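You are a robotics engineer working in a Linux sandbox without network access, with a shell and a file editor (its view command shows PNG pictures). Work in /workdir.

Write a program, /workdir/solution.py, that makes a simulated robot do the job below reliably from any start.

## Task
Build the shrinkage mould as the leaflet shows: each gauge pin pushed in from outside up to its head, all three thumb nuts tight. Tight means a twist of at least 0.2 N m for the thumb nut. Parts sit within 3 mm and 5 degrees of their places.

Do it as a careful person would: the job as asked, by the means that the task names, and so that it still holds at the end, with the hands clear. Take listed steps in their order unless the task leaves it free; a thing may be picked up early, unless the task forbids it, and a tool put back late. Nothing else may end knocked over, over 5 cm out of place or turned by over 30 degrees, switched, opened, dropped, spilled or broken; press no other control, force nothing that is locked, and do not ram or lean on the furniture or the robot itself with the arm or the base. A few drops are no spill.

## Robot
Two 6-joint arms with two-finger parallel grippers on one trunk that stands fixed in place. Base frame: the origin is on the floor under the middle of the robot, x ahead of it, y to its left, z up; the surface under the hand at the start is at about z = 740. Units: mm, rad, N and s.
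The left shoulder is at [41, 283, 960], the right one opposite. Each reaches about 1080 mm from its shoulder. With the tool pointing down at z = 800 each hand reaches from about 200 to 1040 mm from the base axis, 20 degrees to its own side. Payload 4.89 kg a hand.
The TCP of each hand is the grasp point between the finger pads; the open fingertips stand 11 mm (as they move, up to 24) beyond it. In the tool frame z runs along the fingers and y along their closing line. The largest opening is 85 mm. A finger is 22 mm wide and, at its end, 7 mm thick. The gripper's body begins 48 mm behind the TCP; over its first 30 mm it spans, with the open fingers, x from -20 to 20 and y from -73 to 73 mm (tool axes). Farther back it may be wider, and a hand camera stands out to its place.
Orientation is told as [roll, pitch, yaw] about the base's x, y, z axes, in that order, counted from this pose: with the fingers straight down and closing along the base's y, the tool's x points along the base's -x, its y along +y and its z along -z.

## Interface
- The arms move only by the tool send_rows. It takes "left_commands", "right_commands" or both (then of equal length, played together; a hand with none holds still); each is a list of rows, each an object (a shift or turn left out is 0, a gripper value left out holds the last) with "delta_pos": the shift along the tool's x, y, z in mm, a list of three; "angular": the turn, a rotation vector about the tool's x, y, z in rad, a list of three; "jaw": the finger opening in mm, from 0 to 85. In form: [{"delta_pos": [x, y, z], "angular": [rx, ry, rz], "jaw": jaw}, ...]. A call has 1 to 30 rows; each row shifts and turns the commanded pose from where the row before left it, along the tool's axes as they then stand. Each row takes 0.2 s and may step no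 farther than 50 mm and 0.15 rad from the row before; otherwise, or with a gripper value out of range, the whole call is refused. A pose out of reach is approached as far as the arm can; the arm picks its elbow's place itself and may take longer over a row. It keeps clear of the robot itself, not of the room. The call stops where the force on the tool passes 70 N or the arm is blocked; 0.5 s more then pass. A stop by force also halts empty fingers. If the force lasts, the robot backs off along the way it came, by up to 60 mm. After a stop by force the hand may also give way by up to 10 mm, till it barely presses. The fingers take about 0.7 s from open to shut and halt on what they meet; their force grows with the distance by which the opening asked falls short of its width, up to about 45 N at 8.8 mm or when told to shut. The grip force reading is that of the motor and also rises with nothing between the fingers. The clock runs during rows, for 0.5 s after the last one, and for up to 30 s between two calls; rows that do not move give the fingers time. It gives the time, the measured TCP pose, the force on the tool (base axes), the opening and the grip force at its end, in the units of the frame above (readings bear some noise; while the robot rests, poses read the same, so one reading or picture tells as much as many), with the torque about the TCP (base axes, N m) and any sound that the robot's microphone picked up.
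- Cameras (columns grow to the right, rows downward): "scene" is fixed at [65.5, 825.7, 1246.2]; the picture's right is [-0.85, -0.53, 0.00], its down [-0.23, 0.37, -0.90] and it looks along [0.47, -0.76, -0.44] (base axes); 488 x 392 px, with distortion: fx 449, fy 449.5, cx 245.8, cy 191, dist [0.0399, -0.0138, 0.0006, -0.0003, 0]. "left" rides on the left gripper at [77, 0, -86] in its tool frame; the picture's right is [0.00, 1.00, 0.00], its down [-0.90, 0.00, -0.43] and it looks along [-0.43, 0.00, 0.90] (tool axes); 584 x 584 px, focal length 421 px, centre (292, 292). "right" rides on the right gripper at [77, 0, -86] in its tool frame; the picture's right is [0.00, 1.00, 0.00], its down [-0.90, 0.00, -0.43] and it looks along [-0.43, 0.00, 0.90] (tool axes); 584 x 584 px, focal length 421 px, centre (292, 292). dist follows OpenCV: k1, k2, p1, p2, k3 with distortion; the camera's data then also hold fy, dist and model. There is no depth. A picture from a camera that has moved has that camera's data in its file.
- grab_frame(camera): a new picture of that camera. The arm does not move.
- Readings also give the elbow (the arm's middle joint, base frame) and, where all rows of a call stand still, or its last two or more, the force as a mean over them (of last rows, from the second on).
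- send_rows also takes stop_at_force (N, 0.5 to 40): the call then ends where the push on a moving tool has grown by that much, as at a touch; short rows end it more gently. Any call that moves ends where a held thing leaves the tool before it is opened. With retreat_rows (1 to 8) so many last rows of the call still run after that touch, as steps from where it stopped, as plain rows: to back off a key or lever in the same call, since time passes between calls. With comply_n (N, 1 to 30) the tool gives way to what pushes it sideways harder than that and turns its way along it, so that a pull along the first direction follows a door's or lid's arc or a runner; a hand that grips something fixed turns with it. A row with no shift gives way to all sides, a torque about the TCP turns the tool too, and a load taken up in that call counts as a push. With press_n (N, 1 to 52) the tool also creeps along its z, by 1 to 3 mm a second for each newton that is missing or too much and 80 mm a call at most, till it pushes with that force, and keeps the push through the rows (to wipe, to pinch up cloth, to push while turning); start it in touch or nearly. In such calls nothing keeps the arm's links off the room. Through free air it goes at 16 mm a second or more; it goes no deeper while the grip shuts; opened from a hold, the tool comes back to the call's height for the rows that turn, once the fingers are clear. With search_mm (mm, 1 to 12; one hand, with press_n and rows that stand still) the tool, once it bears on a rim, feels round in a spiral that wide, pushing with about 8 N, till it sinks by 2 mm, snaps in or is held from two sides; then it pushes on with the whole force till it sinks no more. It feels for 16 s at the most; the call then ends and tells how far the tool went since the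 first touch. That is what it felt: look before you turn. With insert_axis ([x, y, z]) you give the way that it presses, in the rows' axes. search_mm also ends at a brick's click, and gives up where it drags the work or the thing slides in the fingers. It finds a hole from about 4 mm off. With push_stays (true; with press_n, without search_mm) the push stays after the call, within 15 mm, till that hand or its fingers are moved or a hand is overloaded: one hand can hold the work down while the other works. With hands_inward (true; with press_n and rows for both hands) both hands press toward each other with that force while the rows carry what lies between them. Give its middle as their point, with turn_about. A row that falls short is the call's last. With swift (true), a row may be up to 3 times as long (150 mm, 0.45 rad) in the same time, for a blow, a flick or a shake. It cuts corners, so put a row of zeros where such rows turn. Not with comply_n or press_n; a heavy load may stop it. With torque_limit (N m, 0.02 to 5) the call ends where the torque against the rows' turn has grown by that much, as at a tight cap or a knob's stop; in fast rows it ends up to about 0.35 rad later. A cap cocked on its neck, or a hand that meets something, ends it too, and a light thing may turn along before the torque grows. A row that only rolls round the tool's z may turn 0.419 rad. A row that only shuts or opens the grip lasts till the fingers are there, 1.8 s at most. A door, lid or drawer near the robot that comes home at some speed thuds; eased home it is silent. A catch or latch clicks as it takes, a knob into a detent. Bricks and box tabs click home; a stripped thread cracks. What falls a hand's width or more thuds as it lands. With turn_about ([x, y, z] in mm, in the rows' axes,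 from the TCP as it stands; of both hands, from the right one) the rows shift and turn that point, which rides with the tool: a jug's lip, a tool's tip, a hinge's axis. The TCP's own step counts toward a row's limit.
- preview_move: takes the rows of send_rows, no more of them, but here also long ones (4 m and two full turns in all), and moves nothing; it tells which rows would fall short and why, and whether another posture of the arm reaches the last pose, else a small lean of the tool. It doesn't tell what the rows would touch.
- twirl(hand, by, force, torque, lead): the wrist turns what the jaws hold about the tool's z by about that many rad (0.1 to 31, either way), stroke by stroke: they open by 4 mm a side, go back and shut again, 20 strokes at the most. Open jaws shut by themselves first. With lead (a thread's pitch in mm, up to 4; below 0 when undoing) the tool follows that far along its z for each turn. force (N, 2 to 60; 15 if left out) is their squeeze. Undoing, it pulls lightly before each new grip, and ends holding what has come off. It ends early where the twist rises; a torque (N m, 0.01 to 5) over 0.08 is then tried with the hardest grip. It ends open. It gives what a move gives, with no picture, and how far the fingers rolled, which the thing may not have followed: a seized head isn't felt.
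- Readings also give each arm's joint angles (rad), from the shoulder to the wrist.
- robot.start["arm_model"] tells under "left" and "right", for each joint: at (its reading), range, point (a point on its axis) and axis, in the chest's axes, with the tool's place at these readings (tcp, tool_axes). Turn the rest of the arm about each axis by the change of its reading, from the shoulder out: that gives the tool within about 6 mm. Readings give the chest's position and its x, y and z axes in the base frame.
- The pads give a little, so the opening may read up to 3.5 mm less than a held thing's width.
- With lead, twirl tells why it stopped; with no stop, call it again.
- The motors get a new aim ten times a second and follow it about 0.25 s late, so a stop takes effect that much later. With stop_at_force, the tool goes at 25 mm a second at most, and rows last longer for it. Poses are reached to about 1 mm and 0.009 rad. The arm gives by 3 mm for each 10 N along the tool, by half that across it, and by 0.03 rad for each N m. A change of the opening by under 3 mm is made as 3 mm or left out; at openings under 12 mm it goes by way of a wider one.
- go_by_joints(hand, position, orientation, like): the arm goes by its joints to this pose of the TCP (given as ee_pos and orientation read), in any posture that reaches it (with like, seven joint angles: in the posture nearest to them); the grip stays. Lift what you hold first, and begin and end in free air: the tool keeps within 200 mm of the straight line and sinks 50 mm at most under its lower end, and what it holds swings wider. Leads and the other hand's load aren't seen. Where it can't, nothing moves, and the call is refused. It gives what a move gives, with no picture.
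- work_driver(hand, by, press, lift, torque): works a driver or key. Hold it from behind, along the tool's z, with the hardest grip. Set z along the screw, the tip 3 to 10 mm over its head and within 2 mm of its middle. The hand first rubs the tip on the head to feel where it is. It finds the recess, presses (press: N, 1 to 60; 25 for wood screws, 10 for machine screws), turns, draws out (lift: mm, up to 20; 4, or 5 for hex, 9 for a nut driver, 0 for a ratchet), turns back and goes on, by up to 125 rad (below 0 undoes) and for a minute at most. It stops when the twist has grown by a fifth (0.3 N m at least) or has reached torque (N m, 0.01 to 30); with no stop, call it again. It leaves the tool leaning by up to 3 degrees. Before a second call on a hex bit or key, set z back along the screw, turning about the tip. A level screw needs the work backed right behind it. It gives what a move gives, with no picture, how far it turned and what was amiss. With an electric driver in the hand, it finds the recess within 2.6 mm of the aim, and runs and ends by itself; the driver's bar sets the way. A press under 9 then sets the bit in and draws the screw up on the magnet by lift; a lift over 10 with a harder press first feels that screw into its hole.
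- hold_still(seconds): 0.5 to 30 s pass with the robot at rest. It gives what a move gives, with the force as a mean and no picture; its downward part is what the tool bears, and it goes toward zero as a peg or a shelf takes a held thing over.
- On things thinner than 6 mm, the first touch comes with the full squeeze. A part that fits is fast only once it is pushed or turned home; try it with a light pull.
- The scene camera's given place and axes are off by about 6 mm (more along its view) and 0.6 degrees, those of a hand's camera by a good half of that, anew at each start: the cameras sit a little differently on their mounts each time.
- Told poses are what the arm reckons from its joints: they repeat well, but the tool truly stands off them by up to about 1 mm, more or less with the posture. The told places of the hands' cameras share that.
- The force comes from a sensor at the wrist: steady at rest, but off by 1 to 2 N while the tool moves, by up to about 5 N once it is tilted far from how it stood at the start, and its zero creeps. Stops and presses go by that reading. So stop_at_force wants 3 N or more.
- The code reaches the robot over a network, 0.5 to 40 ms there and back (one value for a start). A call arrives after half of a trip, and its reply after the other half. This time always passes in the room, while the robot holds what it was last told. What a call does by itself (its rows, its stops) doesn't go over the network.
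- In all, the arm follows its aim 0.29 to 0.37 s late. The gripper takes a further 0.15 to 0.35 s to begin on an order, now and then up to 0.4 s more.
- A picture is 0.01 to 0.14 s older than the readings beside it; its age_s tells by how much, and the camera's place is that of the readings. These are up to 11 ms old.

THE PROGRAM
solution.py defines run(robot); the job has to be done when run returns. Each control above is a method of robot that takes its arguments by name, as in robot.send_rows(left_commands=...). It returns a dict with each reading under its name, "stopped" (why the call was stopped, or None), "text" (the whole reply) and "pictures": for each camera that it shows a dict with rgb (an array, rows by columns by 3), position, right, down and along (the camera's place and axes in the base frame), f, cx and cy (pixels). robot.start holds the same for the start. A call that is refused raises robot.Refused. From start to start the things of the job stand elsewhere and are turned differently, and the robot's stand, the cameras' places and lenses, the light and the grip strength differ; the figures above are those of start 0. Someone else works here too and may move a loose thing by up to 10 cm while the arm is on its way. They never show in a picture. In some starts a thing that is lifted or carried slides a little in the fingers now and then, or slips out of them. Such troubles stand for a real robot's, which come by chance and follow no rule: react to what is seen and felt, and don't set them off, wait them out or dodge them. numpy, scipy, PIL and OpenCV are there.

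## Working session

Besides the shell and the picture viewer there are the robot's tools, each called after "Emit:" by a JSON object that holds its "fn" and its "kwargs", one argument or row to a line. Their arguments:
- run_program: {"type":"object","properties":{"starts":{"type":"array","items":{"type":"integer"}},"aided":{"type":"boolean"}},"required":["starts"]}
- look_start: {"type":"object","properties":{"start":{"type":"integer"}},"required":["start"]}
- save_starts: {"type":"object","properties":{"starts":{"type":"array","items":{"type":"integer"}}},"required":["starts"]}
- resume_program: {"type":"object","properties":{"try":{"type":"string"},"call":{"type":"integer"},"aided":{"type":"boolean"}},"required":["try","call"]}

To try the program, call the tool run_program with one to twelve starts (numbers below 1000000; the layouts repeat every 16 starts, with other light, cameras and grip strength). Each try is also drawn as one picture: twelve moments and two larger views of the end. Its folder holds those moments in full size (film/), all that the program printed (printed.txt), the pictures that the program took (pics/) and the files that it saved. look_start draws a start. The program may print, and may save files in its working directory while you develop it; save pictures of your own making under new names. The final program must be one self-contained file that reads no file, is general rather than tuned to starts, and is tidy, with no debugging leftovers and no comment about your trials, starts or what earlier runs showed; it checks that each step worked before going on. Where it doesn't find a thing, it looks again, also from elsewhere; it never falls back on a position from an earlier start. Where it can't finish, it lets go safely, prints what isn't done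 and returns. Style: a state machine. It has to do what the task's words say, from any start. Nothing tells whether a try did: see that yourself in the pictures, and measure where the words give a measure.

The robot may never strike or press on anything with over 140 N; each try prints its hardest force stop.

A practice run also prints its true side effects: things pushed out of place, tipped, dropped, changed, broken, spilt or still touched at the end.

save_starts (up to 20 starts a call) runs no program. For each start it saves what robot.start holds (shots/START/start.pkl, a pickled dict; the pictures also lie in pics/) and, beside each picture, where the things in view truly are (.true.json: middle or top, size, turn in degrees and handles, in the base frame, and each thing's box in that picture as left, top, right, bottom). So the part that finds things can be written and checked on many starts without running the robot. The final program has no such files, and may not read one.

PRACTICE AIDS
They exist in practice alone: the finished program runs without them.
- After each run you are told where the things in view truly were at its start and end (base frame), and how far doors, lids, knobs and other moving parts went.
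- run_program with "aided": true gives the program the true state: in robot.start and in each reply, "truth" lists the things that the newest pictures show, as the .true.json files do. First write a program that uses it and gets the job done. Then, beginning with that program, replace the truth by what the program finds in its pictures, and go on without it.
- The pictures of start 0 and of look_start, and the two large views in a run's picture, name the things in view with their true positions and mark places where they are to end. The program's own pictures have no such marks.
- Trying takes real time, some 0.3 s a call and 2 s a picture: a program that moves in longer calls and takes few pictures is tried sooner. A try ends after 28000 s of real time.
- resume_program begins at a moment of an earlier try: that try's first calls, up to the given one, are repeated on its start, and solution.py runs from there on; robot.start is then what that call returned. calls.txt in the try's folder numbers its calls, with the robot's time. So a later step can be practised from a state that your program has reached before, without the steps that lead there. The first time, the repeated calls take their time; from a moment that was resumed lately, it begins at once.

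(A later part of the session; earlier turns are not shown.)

Emit:
{"fn": "run_program", "kwargs": {
  "starts": [48,49,50,51,52,53,54,55,56,57,58,59]
}}

```text
start 48: the program did not end by itself; ended at 842 s after 405 calls; force stops 0; side effects: pm block on the floor; picture: runs/014_start48/film.png
truly, at the start (base frame, mm): mould base middle [507.0, -3.0, 778.0], turned -172.0 degrees; mould wall middle [576.0, -309.0, 768.0], turned -94.0 degrees; mould wall middle [847.0, -343.0, 760.0], turned -29.0 degrees; mould wall middle [660.0, -308.0, 768.0], turned -88.0 degrees; mould wall middle [698.0, -301.0, 768.0], turned -94.0 degrees; end block middle [482.0, -211.0, 760.0], turned 148.0 degrees; gauge pin middle [805.0, 371.0, 748.0], turned -152.0 degrees; end block middle [688.0, 69.0, 760.0], turned -166.0 degrees; gauge pin middle [539.0, 380.0, 748.0], turned -115.0 degrees; end block middle [388.0, -506.0, 760.0], turned -177.0 degrees; gauge pin middle [504.0, 472.0, 748.0], turned 7.0 degrees; end block middle [569.0, -443.0, 760.0], turned 10.0 degrees; gauge pin middle [366.0, -195.0, 748.0], turned 69.0 degrees; end block middle [651.0, -486.0, 760.0], turned 72.0 degrees; gauge pin middle [444.0, -416.0, 761.0], turned 0.0 degrees; end block middle [465.0, -459.0, 760.0], turned 112.0 degrees
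truly, at the end (base frame, mm): mould base middle [507.0, -3.0, 778.0], turned -172.0 degrees; mould wall middle [518.0, -77.0, 776.0], turned -172.0 degrees; mould wall middle [496.0, 71.0, 776.0], turned -172.0 degrees; mould wall middle [511.0, -27.0, 776.0], turned -172.0 degrees; mould wall middle [503.0, 22.0, 776.0], turned -172.0 degrees; end block middle [426.0, -66.0, 776.0], turned 8.0 degrees; gauge pin middle [805.0, 371.0, 748.0], turned -152.0 degrees; end block middle [588.0, 60.0, 776.0], turned 8.0 degrees; gauge pin middle [539.0, 380.0, 748.0], turned -115.0 degrees; gauge pin middle [504.0, 472.0, 748.0], turned 7.0 degrees; end block middle [602.0, -39.0, 776.0], turned -172.0 degrees; end block middle [595.0, 10.0, 776.0], turned -172.0 degrees; gauge pin middle [444.0, -416.0, 761.0], turned 0.0 degrees; end block middle [278.0, -8.0, 9.0], turned 119.0 degrees; gauge pin middle [522.0, -483.0, 748.0], turned -73.0 degrees; filling frame middle [589.0, 252.0, 754.0], turned -91.0 degrees
carry: the wall slipped out of the fingers
carry: the wall slipped out of the fingers
inspect: the wall is not where it was
carry: the block slipped out of the fingers
choose: no block can be taken

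start 49: the program ran to its end; ended at 2497 s after 981 calls; force stops 0; side effects: none; picture: runs/014_start49/film.png
truly, at the start (base frame, mm): mould base middle [745.0, -34.0, 778.0], turned 92.0 degrees; mould wall middle [674.0, -290.0, 768.0], turned -90.0 degrees; mould wall middle [720.0, -290.0, 768.0], turned -90.0 degrees; mould wall middle [766.0, -290.0, 768.0], turned -90.0 degrees; mould wall middle [812.0, -290.0, 768.0], turned -90.0 degrees; end block middle [869.0, -286.0, 760.0], turned 26.0 degrees; gauge pin middle [591.0, 436.0, 748.0], turned -22.0 degrees; end block middle [571.0, 34.0, 760.0], turned 132.0 degrees; gauge pin middle [461.0, 243.0, 748.0], turned -99.0 degrees; end block middle [564.0, -546.0, 760.0], turned -95.0 degrees; gauge pin middle [519.0, 143.0, 748.0], turned 134.0 degrees; end block middle [604.0, -317.0, 760.0], turned 29.0 degrees; gauge pin middle [603.0, -398.0, 748.0], turned -157.0 degrees; end block middle [713.0, -482.0, 760.0], turned -105.0 degrees; gauge pin middle [533.0, -82.0, 748.0], turned 68.0 degrees; end block middle [696.0, -434.0, 760.0], turned 96.0 degrees
truly, at the end (base frame, mm): mould base middle [745.0, -34.0, 778.0], turned 92.0 degrees; mould wall middle [770.0, -33.0, 776.0], turned -88.0 degrees; mould wall middle [670.0, -36.0, 776.0], turned -88.0 degrees; mould wall middle [820.0, -32.0, 776.0], turned -88.0 degrees; mould wall middle [720.0, -35.0, 776.0], turned -88.0 degrees; end block middle [799.0, -121.0, 776.0], turned -88.0 degrees; gauge pin middle [793.0, 58.0, 776.0], turned 92.0 degrees; end block middle [693.0, 53.0, 776.0], turned 92.0 degrees; gauge pin middle [741.0, 56.0, 776.0], turned 92.0 degrees; end block middle [792.0, 56.0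, 776.0], turned -88.0 degrees; end block middle [698.0, -124.0, 776.0], turned 92.0 degrees; end block middle [742.0, 55.0, 776.0], turned -88.0 degrees; gauge pin middle [692.0, 54.0, 776.0], turned 92.0 degrees; end block middle [748.0, -123.0, 776.0], turned 92.0 degrees; gauge pin middle [699.0, -126.0, 776.0], turned -88.0 degrees; filling frame middle [745.0, -34.0, 810.0], turned 92.0 degrees
carry: the wall slipped out of the fingers
carry: the block slipped out of the fingers
carry: the pin slipped out of the fingers
carry: the pin slipped out of the fingers
carry: the frame slipped out of the fingers
carry: the frame slipped out of the fingers
carry: the nut slipped out of the fingers
carry: the nut slipped out of the fingers
The mould is built.

start 50: the program ran to its end; ended at 2617 s after 988 calls; force stops 0; side effects: none; picture: runs/014_start50/film.png
truly, at the start (base frame, mm): mould base middle [525.0, -50.0, 778.0], turned -90.0 degrees; mould wall middle [519.0, -342.0, 768.0], turned -92.0 degrees; mould wall middle [597.0, -293.0, 768.0], turned -77.0 degrees; mould wall middle [720.0, -80.0, 760.0], turned -85.0 degrees; mould wall middle [657.0, -348.0, 768.0], turned -92.0 degrees; end block middle [727.0, -255.0, 760.0], turned -37.0 degrees; gauge pin middle [345.0, -14.0, 748.0], turned -111.0 degrees; end block middle [347.0, -102.0, 760.0], turned -146.0 degrees; gauge pin middle [332.0, 220.0, 756.0], turned 1.0 degrees; end block middle [727.0, -382.0, 760.0], turned -177.0 degrees; gauge pin middle [450.0, 316.0, 748.0], turned -91.0 degrees; end block middle [433.0, -496.0, 760.0], turned 8.0 degrees; gauge pin middle [409.0, -570.0, 748.0], turned 22.0 degrees; end block middle [647.0, -543.0, 760.0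], turned -125.0 degrees; gauge pin middle [460.0, -231.0, 748.0], turned 103.0 degrees; end block middle [576.0, -540.0, 760.0], turned -82.0 degrees
truly, at the end (base frame, mm): mould base middle [525.0, -50.0, 778.0], turned -90.0 degrees; mould wall middle [550.0, -50.0, 776.0], turned 90.0 degrees; mould wall middle [500.0, -50.0, 776.0], turned 90.0 degrees; mould wall middle [450.0, -50.0, 776.0], turned 90.0 degrees; mould wall middle [600.0, -50.0, 776.0], turned -90.0 degrees; end block middle [575.0, -139.0, 776.0], turned -90.0 degrees; gauge pin middle [475.0, 40.0, 776.0], turned 90.0 degrees; end block middle [525.0, 39.0, 776.0], turned -90.0 degrees; gauge pin middle [575.0, 40.0, 776.0], turned 90.0 degrees; end block middle [525.0, -139.0, 776.0], turned -90.0 degrees; gauge pin middle [525.0, 41.0, 776.0], turned 90.0 degrees; end block middle [475.0, 39.0, 776.0], turned 90.0 degrees; end block middle [575.0, 39.0, 776.0], turned -90.0 degrees; end block middle [475.0, -139.0, 776.0], turned -90.0 degrees; gauge pin middle [525.0, -141.0, 776.0], turned -90.0 degrees; filling frame middle [525.0, -50.0, 810.0], turned -90.0 degrees
carry: the wall slipped out of the fingers
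carry: the wall slipped out of the fingers
carry: the block slipped out of the fingers
carry: the block slipped out of the fingers
inspect: the block is not where it was
carry: the pin slipped out of the fingers
carry: the pin slipped out of the fingers
carry: the frame slipped out of the fingers
carry: the nut slipped out of the fingers
carry: the nut has slid in the fingers
pick: the nut slipped out of the fingers
The mould is built.

start 51: the program ran to its end; ended at 3617 s after 1556 calls; force stops 0; side effects: pm pin on the floor; picture: runs/014_start51/film.png
truly, at the start (base frame, mm): mould base middle [649.0, 111.0, 778.0], turned 93.0 degrees; mould wall middle [573.0, -178.0, 768.0], turned -90.0 degrees; mould wall middle [619.0, -178.0, 768.0], turned -90.0 degrees; mould wall middle [665.0, -178.0, 768.0], turned -90.0 degrees; mould wall middle [711.0, -178.0, 768.0], turned -90.0 degrees; end block middle [437.0, 167.0, 760.0], turned -39.0 degrees; gauge pin middle [393.0, 365.0, 756.0], turned -79.0 degrees; end block middle [668.0, -347.0, 760.0], turned -52.0 degrees; gauge pin middle [565.0, 609.0, 748.0], turned -52.0 degrees; end block middle [774.0, -133.0, 760.0], turned -7.0 degrees; gauge pin middle [473.0, 503.0, 748.0], turned -90.0 degrees; end block middle [361.0, -249.0, 760.0], turned 5.0 degrees; gauge pin middle [610.0, -365.0, 748.0], turned 60.0 degrees; end block middle [461.0, 101.0, 760.0], turned 157.0 degrees; gauge pin middle [545.0, -428.0, 748.0], turned -79.0 degrees; end block middle [497.0, -307.0, 760.0], turned 61.0 degrees
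truly, at the end (base frame, mm): mould base middle [649.0, 111.0, 778.0], turned 93.0 degrees; mould wall middle [724.0, 116.0, 776.0], turned -87.0 degrees; mould wall middle [624.0, 110.0, 776.0], turned -87.0 degrees; mould wall middle [674.0, 113.0, 776.0], turned -87.0 degrees; mould wall middle [573.0, 107.0, 776.0], turned -87.0 degrees; end block middle [644.0, 200.0, 776.0], turned -87.0 degrees; end block middle [654.0, 23.0, 776.0], turned -87.0 degrees; end block middle [704.0, 26.0, 776.0], turned 93.0 degrees; end block middle [693.0, 203.0, 776.0], turned 93.0 degrees; gauge pin middle [604.0, 19.0, 776.0], turned -86.0 degrees; end block middle [594.0, 197.0, 776.0], turned -87.0 degrees; gauge pin middle [654.0, 22.0, 776.0], turned -87.0 degrees; end block middle [604.0, 20.0, 776.0], turned 93.0 degrees; filling frame middle [634.0, 346.0, 754.0], turned -88.0 degrees; thumb nut middle [566.0, 484.0, 752.0], turned 179.0 degrees; thumb nut middle [695.0, 484.0, 753.0], turned -167.0 degrees
carry: the wall slipped out of the fingers
carry: the wall slipped out of the fingers
pick: the wall slipped out of the fingers
carry: the block slipped out of the fingers
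carry: the block slipped out of the fingers
carry: the pin slipped out of the fingers
start_pin: the pin has slid in the fingers
carry: the pin slipped out of the fingers
inspect: the pin is not where it was
choose: no pin can be taken
inspect: the pin is not where it was
choose: no pin can be taken
choose: no pin can be taken
choose: no pin can be taken
choose: no pin can be taken
choose: no pin can be taken
choose: no pin can be taken
choose: no pin can be taken
choose: no pin can be taken
inspect: the pin is not where it was
choose: no pin can be taken
choose: no pin can be taken
inspect: the pin is not where it was
choose: no pin can be taken
choose: no pin can be taken
choose: no pin can be taken
Not done: 1 x pin, 1 x frame, 3 x nut

start 52: the program ran to its end; ended at 2438 s after 966 calls; force stops 0; side effects: none; picture: runs/014_start52/film.png
truly, at the start (base frame, mm): mould base middle [718.0, 42.0, 778.0], turned 179.0 degrees; mould wall middle [832.0, -111.0, 760.0], turned -177.0 degrees; mould wall middle [770.0, -240.0, 768.0], turned -90.0 degrees; mould wall middle [816.0, -240.0, 768.0], turned -90.0 degrees; mould wall middle [935.0, -263.0, 765.0], turned 19.0 degrees; end block middle [667.0, -372.0, 760.0], turned 150.0 degrees; gauge pin middle [761.0, 547.0, 748.0], turned 92.0 degrees; end block middle [946.0, 15.0, 760.0], turned 131.0 degrees; gauge pin middle [548.0, 124.0, 748.0], turned 173.0 degrees; end block middle [671.0, -266.0, 760.0], turned -134.0 degrees; gauge pin middle [654.0, 283.0, 748.0], turned 140.0 degrees; end block middle [560.0, 15.0, 760.0], turned -89.0 degrees; gauge pin middle [556.0, -135.0, 756.0], turned 27.0 degrees; end block middle [545.0, -402.0, 760.0], turned -81.0 degrees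; gauge pin middle [692.0, -436.0, 748.0], turned -94.0 degrees; end block middle [819.0, -426.0, 760.0], turned -68.0 degrees
truly, at the end (base frame, mm): mould base middle [718.0, 42.0, 778.0], turned 179.0 degrees; mould wall middle [719.0, 66.0, 776.0], turned 180.0 degrees; mould wall middle [719.0, 17.0, 776.0], turned 179.0 degrees; mould wall middle [719.0, 117.0, 776.0], turned 179.0 degrees; mould wall middle [718.0, -34.0, 776.0], turned -1.0 degrees; end block middle [630.0, 42.0, 776.0], turned -1.0 degrees; end block middle [808.0, 91.0, 776.0], turned 179.0 degrees; gauge pin middle [629.0, 93.0, 776.0], turned 179.0 degrees; end block middle [807.0, -10.0, 776.0], turned 0.0 degrees; gauge pin middle [628.0, 43.0, 776.0], turned 180.0 degrees; end block middle [629.0, -7.0, 776.0], turned 0.0 degrees; gauge pin middle [808.0, 40.0, 776.0], turned 0.0 degrees; end block middle [630.0, 93.0, 776.0], turned 180.0 degrees; gauge pin middle [809.0, -10.0, 776.0], turned -1.0 degrees; end block middle [807.0, 40.0, 776.0], turned 0.0 degrees; gauge pin middle [628.0, -7.0, 776.0], turned 179.0 degrees
carry: the wall slipped out of the fingers
carry: the block slipped out of the fingers
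carry: the block slipped out of the fingers
carry: the pin slipped out of the fingers
pick: the frame slipped out of the fingers
pick: the nut slipped out of the fingers
carry: the nut slipped out of the fingers
The mould is built.

start 53: the program ran to its end; ended at 2408 s after 968 calls; force stops 0; side effects: none; picture: runs/014_start53/film.png
truly, at the start (base frame, mm): mould base middle [492.0, 17.0, 778.0], turned -88.0 degrees; mould wall middle [480.0, -246.0, 768.0], turned -96.0 degrees; mould wall middle [742.0, -344.0, 760.0], turned -94.0 degrees; mould wall middle [572.0, -256.0, 768.0], turned -96.0 degrees; mould wall middle [678.0, -151.0, 760.0], turned -85.0 degrees; end block middle [714.0, 44.0, 760.0], turned -5.0 degrees; gauge pin middle [616.0, 433.0, 748.0], turned 95.0 degrees; end block middle [731.0, -207.0, 760.0], turned -81.0 degrees; gauge pin middle [481.0, 400.0, 748.0], turned 85.0 degrees; end block middle [445.0, -435.0, 760.0], turned -54.0 degrees; gauge pin middle [423.0, 459.0, 748.0], turned -141.0 degrees; end block middle [504.0, -571.0, 760.0], turned 55.0 degrees; gauge pin middle [413.0, -176.0, 748.0], turned -46.0 degrees; end block middle [647.0, -490.0, 760.0], turned 120.0 degrees; gauge pin middle [323.0, -65.0, 748.0], turned 56.0 degrees; end block middle [519.0, -480.0, 760.0], turned -161.0 degrees
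truly, at the end (base frame, mm): mould base middle [492.0, 17.0, 778.0], turned -88.0 degrees; mould wall middle [417.0, 14.0, 776.0], turned 92.0 degrees; mould wall middle [567.0, 19.0, 776.0], turned -88.0 degrees; mould wall middle [467.0, 16.0, 776.0], turned 92.0 degrees; mould wall middle [517.0, 17.0, 776.0], turned 92.0 degrees; end block middle [539.0, 107.0, 776.0], turned 92.0 degrees; gauge pin middle [539.0, 109.0, 776.0], turned 92.0 degrees; end block middle [545.0, -70.0, 776.0], turned -88.0 degrees; gauge pin middle [489.0, 107.0, 776.0], turned 92.0 degrees; end block middle [439.0, 103.0, 776.0], turned -88.0 degrees; gauge pin middle [438.0, 106.0, 776.0], turned 92.0 degrees; end block middle [489.0, 105.0, 776.0], turned -88.0 degrees; gauge pin middle [496.0, -73.0, 776.0], turned -88.0 degrees; end block middle [495.0, -72.0, 776.0], turned 92.0 degrees; gauge pin middle [446.0, -75.0, 776.0], turned -88.0 degrees; end block middle [446.0, -74.0, 776.0], turned -88.0 degrees
pick: the block slipped out of the fingers
carry: the block slipped out of the fingers
carry: the pin slipped out of the fingers
carry: the pin slipped out of the fingers
pick: the frame slipped out of the fingers
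pick: the frame slipped out of the fingers
pick: the frame slipped out of the fingers
The mould is built.

start 54: the program ran to its end; ended at 2122 s after 809 calls; force stops 0; side effects: none; picture: runs/014_start54/film.png
truly, at the start (base frame, mm): mould base middle [575.0, 0.0, 778.0], turned -90.0 degrees; mould wall middle [545.0, -269.0, 760.0], turned 88.0 degrees; mould wall middle [774.0, -289.0, 760.0], turned 101.0 degrees; mould wall middle [666.0, -290.0, 768.0], turned -90.0 degrees; mould wall middle [712.0, -290.0, 768.0], turned -90.0 degrees; end block middle [510.0, -328.0, 760.0], turned -3.0 degrees; gauge pin middle [419.0, 140.0, 748.0], turned -109.0 degrees; end block middle [749.0, -7.0, 760.0], turned -160.0 degrees; gauge pin middle [551.0, 453.0, 748.0], turned 67.0 degrees; end block middle [578.0, -430.0, 760.0], turned 82.0 degrees; gauge pin middle [377.0, 122.0, 748.0], turned -93.0 degrees; end block middle [500.0, -452.0, 760.0], turned 98.0 degrees; gauge pin middle [641.0, -147.0, 748.0], turned -158.0 degrees; end block middle [731.0, -457.0, 760.0], turned 109.0 degrees; gauge pin middle [499.0, -398.0, 748.0], turned -64.0 degrees; end block middle [451.0, -501.0, 760.0], turned 112.0 degrees
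truly, at the end (base frame, mm): mould base middle [575.0, 0.0, 778.0], turned -90.0 degrees; mould wall middle [550.0, 0.0, 776.0], turned -90.0 degrees; mould wall middle [650.0, -1.0, 776.0], turned 90.0 degrees; mould wall middle [500.0, 0.0, 776.0], turned 90.0 degrees; mould wall middle [600.0, 0.0, 776.0], turned 90.0 degrees; end block middle [525.0, -89.0, 776.0], turned -90.0 degrees; gauge pin middle [576.0, 90.0, 776.0], turned 90.0 degrees; end block middle [625.0, -89.0, 776.0], turned 89.0 degrees; gauge pin middle [626.0, 90.0, 776.0], turned 90.0 degrees; end block middle [575.0, -89.0, 776.0], turned 90.0 degrees; gauge pin middle [526.0, 90.0, 776.0], turned 90.0 degrees; end block middle [526.0, 89.0, 776.0], turned 90.0 degrees; gauge pin middle [625.0, -91.0, 776.0], turned -92.0 degrees; end block middle [626.0, 89.0, 776.0], turned 90.0 degrees; gauge pin middle [575.0, -91.0, 776.0], turned -90.0 degrees; end block middle [576.0, 89.0, 776.0], turned 90.0 degrees
carry: the wall slipped out of the fingers
carry: the wall slipped out of the fingers
carry: the pin slipped out of the fingers
carry: the pin slipped out of the fingers
The mould is built.

start 55: the program ran to its end; ended at 3419 s after 1307 calls; force stops 0; side effects: pm block on the floor; picture: runs/014_start55/film.png
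truly, at the start (base frame, mm): mould base middle [580.0, -9.0, 778.0], turned -1.0 degrees; mould wall middle [595.0, -319.0, 760.0], turned 92.0 degrees; mould wall middle [692.0, -373.0, 768.0], turned 91.0 degrees; mould wall middle [716.0, -290.0, 768.0], turned -90.0 degrees; mould wall middle [881.0, -346.0, 760.0], turned 42.0 degrees; end block middle [739.0, -80.0, 760.0], turned 88.0 degrees; gauge pin middle [465.0, 333.0, 756.0], turned 5.0 degrees; end block middle [806.0, -14.0, 760.0], turned -128.0 degrees; gauge pin middle [708.0, 437.0, 748.0], turned -26.0 degrees; end block middle [458.0, -507.0, 760.0], turned -96.0 degrees; gauge pin middle [790.0, 64.0, 748.0], turned -86.0 degrees; end block middle [526.0, -522.0, 760.0], turned -83.0 degrees; gauge pin middle [535.0, -342.0, 748.0], turned 52.0 degrees; end block middle [561.0, -236.0, 760.0], turned 179.0 degrees; gauge pin middle [670.0, -514.0, 748.0], turned 119.0 degrees; end block middle [537.0, -422.0, 760.0], turned 113.0 degrees
truly, at the end (base frame, mm): mould base middle [580.0, -9.0, 778.0], turned -1.0 degrees; mould wall middle [580.0, -35.0, 776.0], turned 0.0 degrees; mould wall middle [580.0, 16.0, 776.0], turned 179.0 degrees; mould wall middle [581.0, 66.0, 776.0], turned 179.0 degrees; mould wall middle [579.0, -84.0, 776.0], turned -1.0 degrees; end block middle [669.0, 39.0, 776.0], turned -1.0 degrees; gauge pin middle [465.0, 333.0, 756.0], turned 5.0 degrees; end block middle [669.0, -10.0, 776.0], turned 179.0 degrees; gauge pin middle [708.0, 437.0, 748.0], turned -26.0 degrees; end block middle [491.0, -8.0, 776.0], turned 179.0 degrees; gauge pin middle [790.0, 64.0, 748.0], turned -86.0 degrees; end block middle [171.0, -603.0, 9.0], turned -112.0 degrees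; gauge pin middle [535.0, -342.0, 748.0], turned 52.0 degrees; end block middle [490.0, -59.0, 776.0], turned 179.0 degrees; gauge pin middle [670.0, -514.0, 748.0], turned 119.0 degrees; end block middle [668.0, -61.0, 776.0], turned 179.0 degrees
carry: the wall slipped out of the fingers
carry: the wall slipped out of the fingers
carry: the block slipped out of the fingers
carry: the block slipped out of the fingers
choose: no block can be taken
choose: no block can be taken
choose: no block can be taken
choose: no block can be taken
choose: no block can be taken
choose: no block can be taken
choose: no block can be taken
choose: no block can be taken
choose: no block can be taken
choose: no block can be taken
choose: no block can be taken
choose: no block can be taken
choose: no block can be taken
choose: no block can be taken
choose: no block can be taken
choose: no block can be taken
choose: no block can be taken
choose: no block can be taken
choose: no block can be taken
choose: no block can be taken
Not done: 1 x block, 6 x pin, 1 x frame, 3 x nut

start 56: the program ran to its end; ended at 2433 s after 832 calls; force stops 0; side effects: none; picture: runs/014_start56/film.png
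truly, at the start (base frame, mm): mould base middle [563.0, 64.0, 778.0], turned -89.0 degrees; mould wall middle [574.0, -240.0, 768.0], turned -90.0 degrees; mould wall middle [620.0, -240.0, 768.0], turned -90.0 degrees; mould wall middle [666.0, -240.0, 768.0], turned -90.0 degrees; mould wall middle [776.0, -107.0, 760.0], turned -102.0 degrees; end block middle [497.0, -182.0, 760.0], turned 126.0 degrees; gauge pin middle [415.0, 556.0, 748.0], turned -69.0 degrees; end block middle [394.0, 1.0, 760.0], turned -148.0 degrees; gauge pin middle [463.0, 367.0, 748.0], turned -102.0 degrees; end block middle [501.0, -271.0, 760.0], turned -162.0 degrees; gauge pin middle [395.0, 94.0, 748.0], turned -45.0 degrees; end block middle [518.0, -330.0, 760.0], turned 81.0 degrees; gauge pin middle [444.0, -94.0, 750.0], turned 74.0 degrees; end block middle [524.0, -443.0, 760.0], turned 93.0 degrees; gauge pin middle [583.0, -100.0, 748.0], turned 68.0 degrees; end block middle [510.0, -387.0, 760.0], turned 148.0 degrees
truly, at the end (base frame, mm): mould base middle [563.0, 64.0, 778.0], turned -89.0 degrees; mould wall middle [489.0, 63.0, 776.0], turned 91.0 degrees; mould wall middle [589.0, 64.0, 776.0], turned 91.0 degrees; mould wall middle [639.0, 65.0, 776.0], turned -89.0 degrees; mould wall middle [538.0, 64.0, 776.0], turned 90.0 degrees; gauge pin middle [563.0, 154.0, 776.0], turned 91.0 degrees; end block middle [564.0, -25.0, 776.0], turned 91.0 degrees; gauge pin middle [513.0, 153.0, 776.0], turned 90.0 degrees; end block middle [513.0, 152.0, 776.0], turned 91.0 degrees; end block middle [615.0, -25.0, 776.0], turned 91.0 degrees; gauge pin middle [613.0, 154.0, 776.0], turned 92.0 degrees; end block middle [613.0, 153.0, 776.0], turned 91.0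 degrees; gauge pin middle [564.0, -26.0, 776.0], turned -89.0 degrees; end block middle [563.0, 152.0, 776.0], turned 91.0 degrees; filling frame middle [629.0, 223.0, 788.0], turned -45.0 degrees; thumb nut middle [480.0, 547.0, 753.0], turned -122.0 degrees
carry: the wall slipped out of the fingers
carry: the wall slipped out of the fingers
carry: the pin slipped out of the fingers
carry: the pin slipped out of the fingers
carry: the pin has slid in the fingers
pick: the fingers did not shut on the pin
pick: the pin slipped out of the fingers
carry: the frame slipped out of the fingers
choose: no frame can be taken
choose: no frame can be taken
choose: no frame can be taken
choose: no frame can be taken
choose: no frame can be taken
choose: no frame can be taken
choose: no frame can be taken
choose: no frame can be taken
choose: no frame can be taken
choose: no frame can be taken
choose: no frame can be taken
choose: no frame can be taken
choose: no frame can be taken
choose: no frame can be taken
choose: no frame can be taken
choose: no frame can be taken
choose: no frame can be taken
choose: no frame can be taken
choose: no frame can be taken
Not done: 1 x frame, 3 x nut

start 57: the program ran to its end; ended at 3675 s after 1620 calls; force stops 0; side effects: pm pin on the floor; picture: runs/014_start57/film.png
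truly, at the start (base frame, mm): mould base middle [719.0, 46.0, 778.0], turned 95.0 degrees; mould wall middle [609.0, -305.0, 768.0], turned -91.0 degrees; mould wall middle [654.0, -306.0, 768.0], turned -91.0 degrees; mould wall middle [748.0, -248.0, 768.0], turned 89.0 degrees; mould wall middle [813.0, -318.0, 760.0], turned 102.0 degrees; end block middle [559.0, -452.0, 760.0], turned 172.0 degrees; gauge pin middle [479.0, 121.0, 748.0], turned 4.0 degrees; end block middle [509.0, -133.0, 760.0], turned -37.0 degrees; gauge pin middle [438.0, 301.0, 750.0], turned 142.0 degrees; end block middle [517.0, -563.0, 760.0], turned -18.0 degrees; gauge pin middle [438.0, 160.0, 748.0], turned -7.0 degrees; end block middle [524.0, -53.0, 760.0], turned 158.0 degrees; gauge pin middle [506.0, 56.0, 748.0], turned 57.0 degrees; end block middle [593.0, -510.0, 760.0], turned -101.0 degrees; gauge pin middle [676.0, -130.0, 748.0], turned 39.0 degrees; end block middle [733.0, -481.0, 760.0], turned 149.0 degrees
truly, at the end (base frame, mm): mould base middle [719.0, 46.0, 778.0], turned 95.0 degrees; mould wall middle [795.0, 53.0, 776.0], turned -85.0 degrees; mould wall middle [744.0, 48.0, 776.0], turned -85.0 degrees; mould wall middle [644.0, 39.0, 776.0], turned -85.0 degrees; mould wall middle [695.0, 43.0, 776.0], turned 95.0 degrees; end block middle [728.0, -42.0, 776.0], turned 95.0 degrees; gauge pin middle [662.0, 131.0, 776.0], turned 95.0 degrees; end block middle [762.0, 139.0, 776.0], turned -85.0 degrees; end block middle [661.0, 130.0, 776.0], turned -85.0 degrees; gauge pin middle [761.0, 140.0, 776.0], turned 96.0 degrees; end block middle [678.0, -47.0, 776.0], turned 95.0 degrees; gauge pin middle [712.0, 135.0, 776.0], turned 95.0 degrees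; end block middle [777.0, -38.0, 776.0], turned -84.0 degrees; end block middle [712.0, 134.0, 776.0], turned 95.0 degrees; gauge pin middle [521.0, -103.0, 8.0], turned -121.0 degrees; filling frame middle [659.0, 295.0, 754.0], turned -82.0 degrees
pick: the wall slipped out of the fingers
pick: the wall slipped out of the fingers
pick: the block slipped out of the fingers
carry: the block slipped out of the fingers
inspect: the block is not where it was
carry: the pin slipped out of the fingers
pick: the fingers met something on their way to the pin
pick: the fingers met something on their way to the pin
pick: the fingers met something on their way to the pin
pick: the fingers met something on their way to the pin
carry: the pin slipped out of the fingers
pick: the fingers met something on their way to the pin
choose: no pin can be taken
choose: no pin can be taken
choose: no pin can be taken
choose: no pin can be taken
choose: no pin can be taken
choose: no pin can be taken
choose: no pin can be taken
choose: no pin can be taken
choose: no pin can be taken
choose: no pin can be taken
choose: no pin can be taken
choose: no pin can be taken
choose: no pin can be taken
choose: no pin can be taken
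choose: no pin can be taken
choose: no pin can be taken
choose: no pin can be taken
choose: no pin can be taken
Not done: 1 x pin, 1 x frame, 3 x nut

start 58: the program ran to its end; ended at 3355 s after 1136 calls; force stops 0; side effects: none; picture: runs/014_start58/film.png
truly, at the start (base frame, mm): mould base middle [638.0, -79.0, 778.0], turned -3.0 degrees; mould wall middle [641.0, -354.0, 768.0], turned 87.0 degrees; mould wall middle [670.0, -390.0, 768.0], turned -90.0 degrees; mould wall middle [725.0, -361.0, 768.0], turned -98.0 degrees; mould wall middle [877.0, -434.0, 760.0], turned -74.0 degrees; end block middle [556.0, -250.0, 760.0], turned 33.0 degrees; gauge pin middle [427.0, 132.0, 748.0], turned 88.0 degrees; end block middle [793.0, -147.0, 760.0], turned 17.0 degrees; gauge pin middle [664.0, 336.0, 748.0], turned -112.0 degrees; end block middle [451.0, -80.0, 760.0], turned 115.0 degrees; gauge pin middle [525.0, 410.0, 748.0], turned 17.0 degrees; end block middle [556.0, -512.0, 760.0], turned -62.0 degrees; gauge pin middle [488.0, -303.0, 756.0], turned 150.0 degrees; end block middle [711.0, -579.0, 760.0], turned -129.0 degrees; gauge pin middle [554.0, -420.0, 748.0], turned 170.0 degrees; end block middle [489.0, -552.0, 760.0], turned 96.0 degrees
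truly, at the end (base frame, mm): mould base middle [638.0, -79.0, 778.0], turned -3.0 degrees; mould wall middle [641.0, -4.0, 776.0], turned -3.0 degrees; mould wall middle [639.0, -54.0, 776.0], turned -3.0 degrees; mould wall middle [637.0, -104.0, 776.0], turned 177.0 degrees; mould wall middle [635.0, -154.0, 776.0], turned 177.0 degrees; end block middle [547.0, -125.0, 776.0], turned -3.0 degrees; gauge pin middle [550.0, -25.0, 776.0], turned 177.0 degrees; end block middle [550.0, -75.0, 776.0], turned 177.0 degrees; gauge pin middle [548.0, -75.0, 776.0], turned 177.0 degrees; gauge pin middle [546.0, -125.0, 776.0], turned 178.0 degrees; end block middle [552.0, -25.0, 776.0], turned 177.0 degrees; filling frame middle [638.0, -79.0, 810.0], turned -3.0 degrees; thumb nut middle [693.0, -192.0, 820.0], turned -92.0 degrees; thumb nut middle [643.0, 31.0, 820.0], turned -11.0 degrees; thumb nut middle [573.0, -186.0, 820.0], turned -164.0 degrees; pin rest middle [457.0, -346.0, 749.0], turned -93.0 degrees
carry: the wall slipped out of the fingers
pick: the wall slipped out of the fingers
carry: the block slipped out of the fingers
pick: the fingers did not shut on the pin
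carry: the pin slipped out of the fingers
carry: the pin slipped out of the fingers
choose: no pin can be taken
choose: no pin can be taken
choose: no pin can be taken
choose: no pin can be taken
choose: no pin can be taken
pick: the fingers did not shut on the pin
inspect: the pin can't be taken
choose: no pin can be taken
choose: no pin can be taken
choose: no pin can be taken
choose: no pin can be taken
choose: no pin can be taken
choose: no pin can be taken
pick: the frame slipped out of the fingers
carry: the nut slipped out of the fingers
carry: the nut slipped out of the fingers
The mould is built.

start 59: the program ran to its end; ended at 3392 s after 1500 calls; force stops 0; side effects: pm pin on the floor; picture: runs/014_start59/film.png
truly, at the start (base frame, mm): mould base middle [592.0, 67.0, 778.0], turned 87.0 degrees; mould wall middle [624.0, -240.0, 768.0], turned -90.0 degrees; mould wall middle [670.0, -240.0, 768.0], turned -90.0 degrees; mould wall middle [716.0, -240.0, 768.0], turned -90.0 degrees; mould wall middle [820.0, -77.0, 760.0], turned -94.0 degrees; end block middle [536.0, -180.0, 760.0], turned -66.0 degrees; gauge pin middle [435.0, 164.0, 748.0], turned 93.0 degrees; end block middle [534.0, -116.0, 760.0], turned -142.0 degrees; gauge pin middle [450.0, 255.0, 756.0], turned 61.0 degrees; end block middle [556.0, -379.0, 760.0], turned 135.0 degrees; gauge pin middle [424.0, 467.0, 748.0], turned 51.0 degrees; end block middle [457.0, -465.0, 760.0], turned 170.0 degrees; gauge pin middle [559.0, -253.0, 748.0], turned -11.0 degrees; end block middle [640.0, -423.0, 760.0], turned 135.0 degrees; gauge pin middle [433.0, -53.0, 748.0], turned 81.0 degrees; end block middle [691.0, -412.0, 760.0], turned -160.0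 degrees
truly, at the end (base frame, mm): mould base middle [592.0, 67.0, 778.0], turned 87.0 degrees; mould wall middle [617.0, 66.0, 776.0], turned -93.0 degrees; mould wall middle [567.0, 68.0, 776.0], turned -93.0 degrees; mould wall middle [517.0, 71.0, 776.0], turned -93.0 degrees; mould wall middle [667.0, 63.0, 776.0], turned -93.0 degrees; end block middle [538.0, -19.0, 776.0], turned -93.0 degrees; end block middle [588.0, -22.0, 776.0], turned -93.0 degrees; end block middle [638.0, -24.0, 776.0], turned 87.0 degrees; gauge pin middle [191.0, 1097.0, 8.0], turned -127.0 degrees; end block middle [546.0, 158.0, 776.0], turned -93.0 degrees; gauge pin middle [588.0, -23.0, 776.0], turned -93.0 degrees; end block middle [646.0, 153.0, 776.0], turned -93.0 degrees; gauge pin middle [638.0, -25.0, 776.0], turned -93.0 degrees; end block middle [597.0, 156.0, 776.0], turned -93.0 degrees; gauge pin middle [538.0, -21.0, 776.0], turned -93.0 degrees; filling frame middle [697.0, 338.0, 754.0], turned -102.0 degrees
carry: the wall slipped out of the fingers
carry: the wall slipped out of the fingers
pick: the block slipped out of the fingers
carry: the block slipped out of the fingers
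pick: the fingers did not shut on the pin
pick: the fingers did not shut on the pin
carry: the pin slipped out of the fingers
pick: the pin slipped out of the fingers
choose: no pin can be taken
choose: no pin can be taken
choose: no pin can be taken
choose: no pin can be taken
choose: no pin can be taken
choose: no pin can be taken
choose: no pin can be taken
choose: no pin can be taken
choose: no pin can be taken
choose: no pin can be taken
inspect: the pin is not where it was
choose: no pin can be taken
choose: no pin can be taken
choose: no pin can be taken
choose: no pin can be taken
choose: no pin can be taken
choose: no pin can be taken
choose: no pin can be taken
choose: no pin can be taken
Not done: 1 x pin, 1 x frame, 3 x nut
```

```bash
cd /workdir; ls runs | tail -20; ls runs/014_start48; tail -30 runs/014_start48/log.txt; tail -20 runs/014_start48/printed.txt; wc -l src/*.py
```

```text
011_start29
011_start31
011_start32
011_start37
011_start42
011_start46
012_start31
013_start31
014_start48
014_start49
014_start50
014_start51
014_start52
014_start53
014_start54
014_start55
014_start56
014_start57
014_start58
014_start59
calls.txt
d001_inspect.jpg
d001_inspect.pkl
d002_search.jpg
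d002_search.pkl
d003_inspect.jpg
d003_inspect.pkl
d004_search.jpg
d004_search.pkl
d005_inspect.jpg
d005_inspect.pkl
d006_carry.jpg
d006_carry.pkl
d007_over.jpg
d007_over.pkl
d008_carry.jpg
d008_carry.pkl
d009_check.jpg
d009_check.pkl
d010_inspect.jpg
d010_inspect.pkl
d011_carry.jpg
d011_carry.pkl
d012_check.jpg
d012_check.pkl
d013_inspect.jpg
d013_inspect.pkl
d014_carry.jpg
d014_carry.pkl
d015_check.jpg
d015_check.pkl
d016_inspect.jpg
d016_inspect.pkl
d017_search.jpg
d017_search.pkl
d018_inspect.jpg
d018_inspect.pkl
d019_carry.jpg
d019_carry.pkl
d020_check.jpg
d020_check.pkl
d021_inspect.jpg
d021_inspect.pkl
d022_carry.jpg
d022_carry.pkl
d023_check.jpg
d023_check.pkl
d024_inspect.jpg
d024_inspect.pkl
d025_carry.jpg
d025_carry.pkl
d026_check.jpg
d026_check.pkl
d027_inspect.jpg
d027_inspect.pkl
d028_carry.jpg
d028_carry.pkl
d029_check.jpg
d029_check.pkl
d030_inspect.jpg
d030_inspect.pkl
d031_carry.jpg
d031_carry.pkl
d032_check.jpg
d032_check.pkl
d033_inspect.jpg
d033_inspect.pkl
d034_search.jpg
d034_search.pkl
d035_inspect.jpg
d035_inspect.pkl
d036_carry.jpg
d036_carry.pkl
d037_check.jpg
d037_check.pkl
d038_search.jpg
d038_search.pkl
film
film.png
log.txt
pics
printed.txt
solution.py
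state_0111.pkl
state_0189.pkl
state_0250.pkl
state_0317.pkl
state_0352.pkl
state_0382.pkl
state_0409.pkl
state_0439.pkl
state_0472.pkl
state_0511.pkl
state_0548.pkl
state_0585.pkl
state_0691.pkl
state_0760.pkl
   rest [ 0.1   0.2  -0.36] [-1.2 -0.2  9. ]
   rest [ 0.1   0.2  -0.36] [-1.2 -0.2  9. ]
[check]
   clock 761
   -> d037_check.jpg
   filled? ('block', 4) 0.60 [ 0.36 -0.48 -0.  ] [0.6  0.55 0.3  0.24 0.23]
[choose]
   state at clock 760.8
choose: no block can be taken
TROUBLE right [418.65 -10.92 853.35] 25.5 760.8
[recover]
[search]
   found pin 0.74 [ 369.13 -182.69  745.88] [-0.09  0.    1.  ] yaw -111 []
   filled? ('block', 3) 0.20 [ 0.29 -0.03  3.49] [0.15 0.2  0.17 0.16 0.15]
      fallen? block 0.28 0.49 [345.07 -31.92 764.35] [-0.99  0.12  0.03] 3.3
      fallen? block 0.26 0.56 [334.32 -32.07 756.35] [-0.1  1.   0. ] 5.5
      fallen? block 0.26 0.49 [ 572.96 -209.36  745.18] [ 0.15  0.99 -0.07] -8.1
      fallen? block 0.25 0.40 [ 573.09 -204.73  754.22] [-0.15  0.99  0.07] -3.9
      fallen? block 0.25 0.52 [ 574.74 -209.05  744.29] [0.16 0.99 0.  ] -7.7
      fallen? block 0.24 0.27 [470.41 225.81 749.1 ] [-0.02  1.   -0.09] -2.3
      fallen? block 0.24 0.27 [332.93   8.06 754.81] [-0.12  0.99 -0.01] 3.4
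      fallen? block 0.24 0.32 [ 571.72 -205.7   755.87] [-0.01  0.98 -0.21] -4.0
      fallen? block 0.24 0.34 [ 575.02 -203.04  761.14] [-0.14  0.99  0.01] -0.2
      fallen? block 0.24 0.34 [ 573.35 -204.29  758.44] [-0.09  0.99  0.1 ] -1.3
      fallen? block 0.24 0.33 [332.48 -33.74 753.1 ] [0.14 0.98 0.15] -1.4
      fallen? block 0.24 0.25 [331.35   7.96 752.11] [-0.13  0.99  0.01] 0.5
   -> d038_search.jpg
[survey]
   found pin 0.75 [ 371.37 -181.15  747.83] [0.02 0.   1.  ] yaw -113 []
   filled? ('block', 3) 0.31 [ 0.02 -0.16  3.5 ] [0.27 0.31 0.28 0.25 0.23]
carry: the wall slipped out of the fingers
carry: the wall slipped out of the fingers
inspect: the wall is not where it was
carry: the block slipped out of the fingers
choose: no block can be taken
    14 src/00_head.py
   220 src/10_geometry.py
    44 src/20_gripper.py
   174 src/30_views.py
    92 src/40_parts.py
   551 src/50_finding.py
   256 src/55_bench.py
   216 src/60_arms.py
   387 src/70_planning.py
   514 src/80_job.py
  2468 total
```

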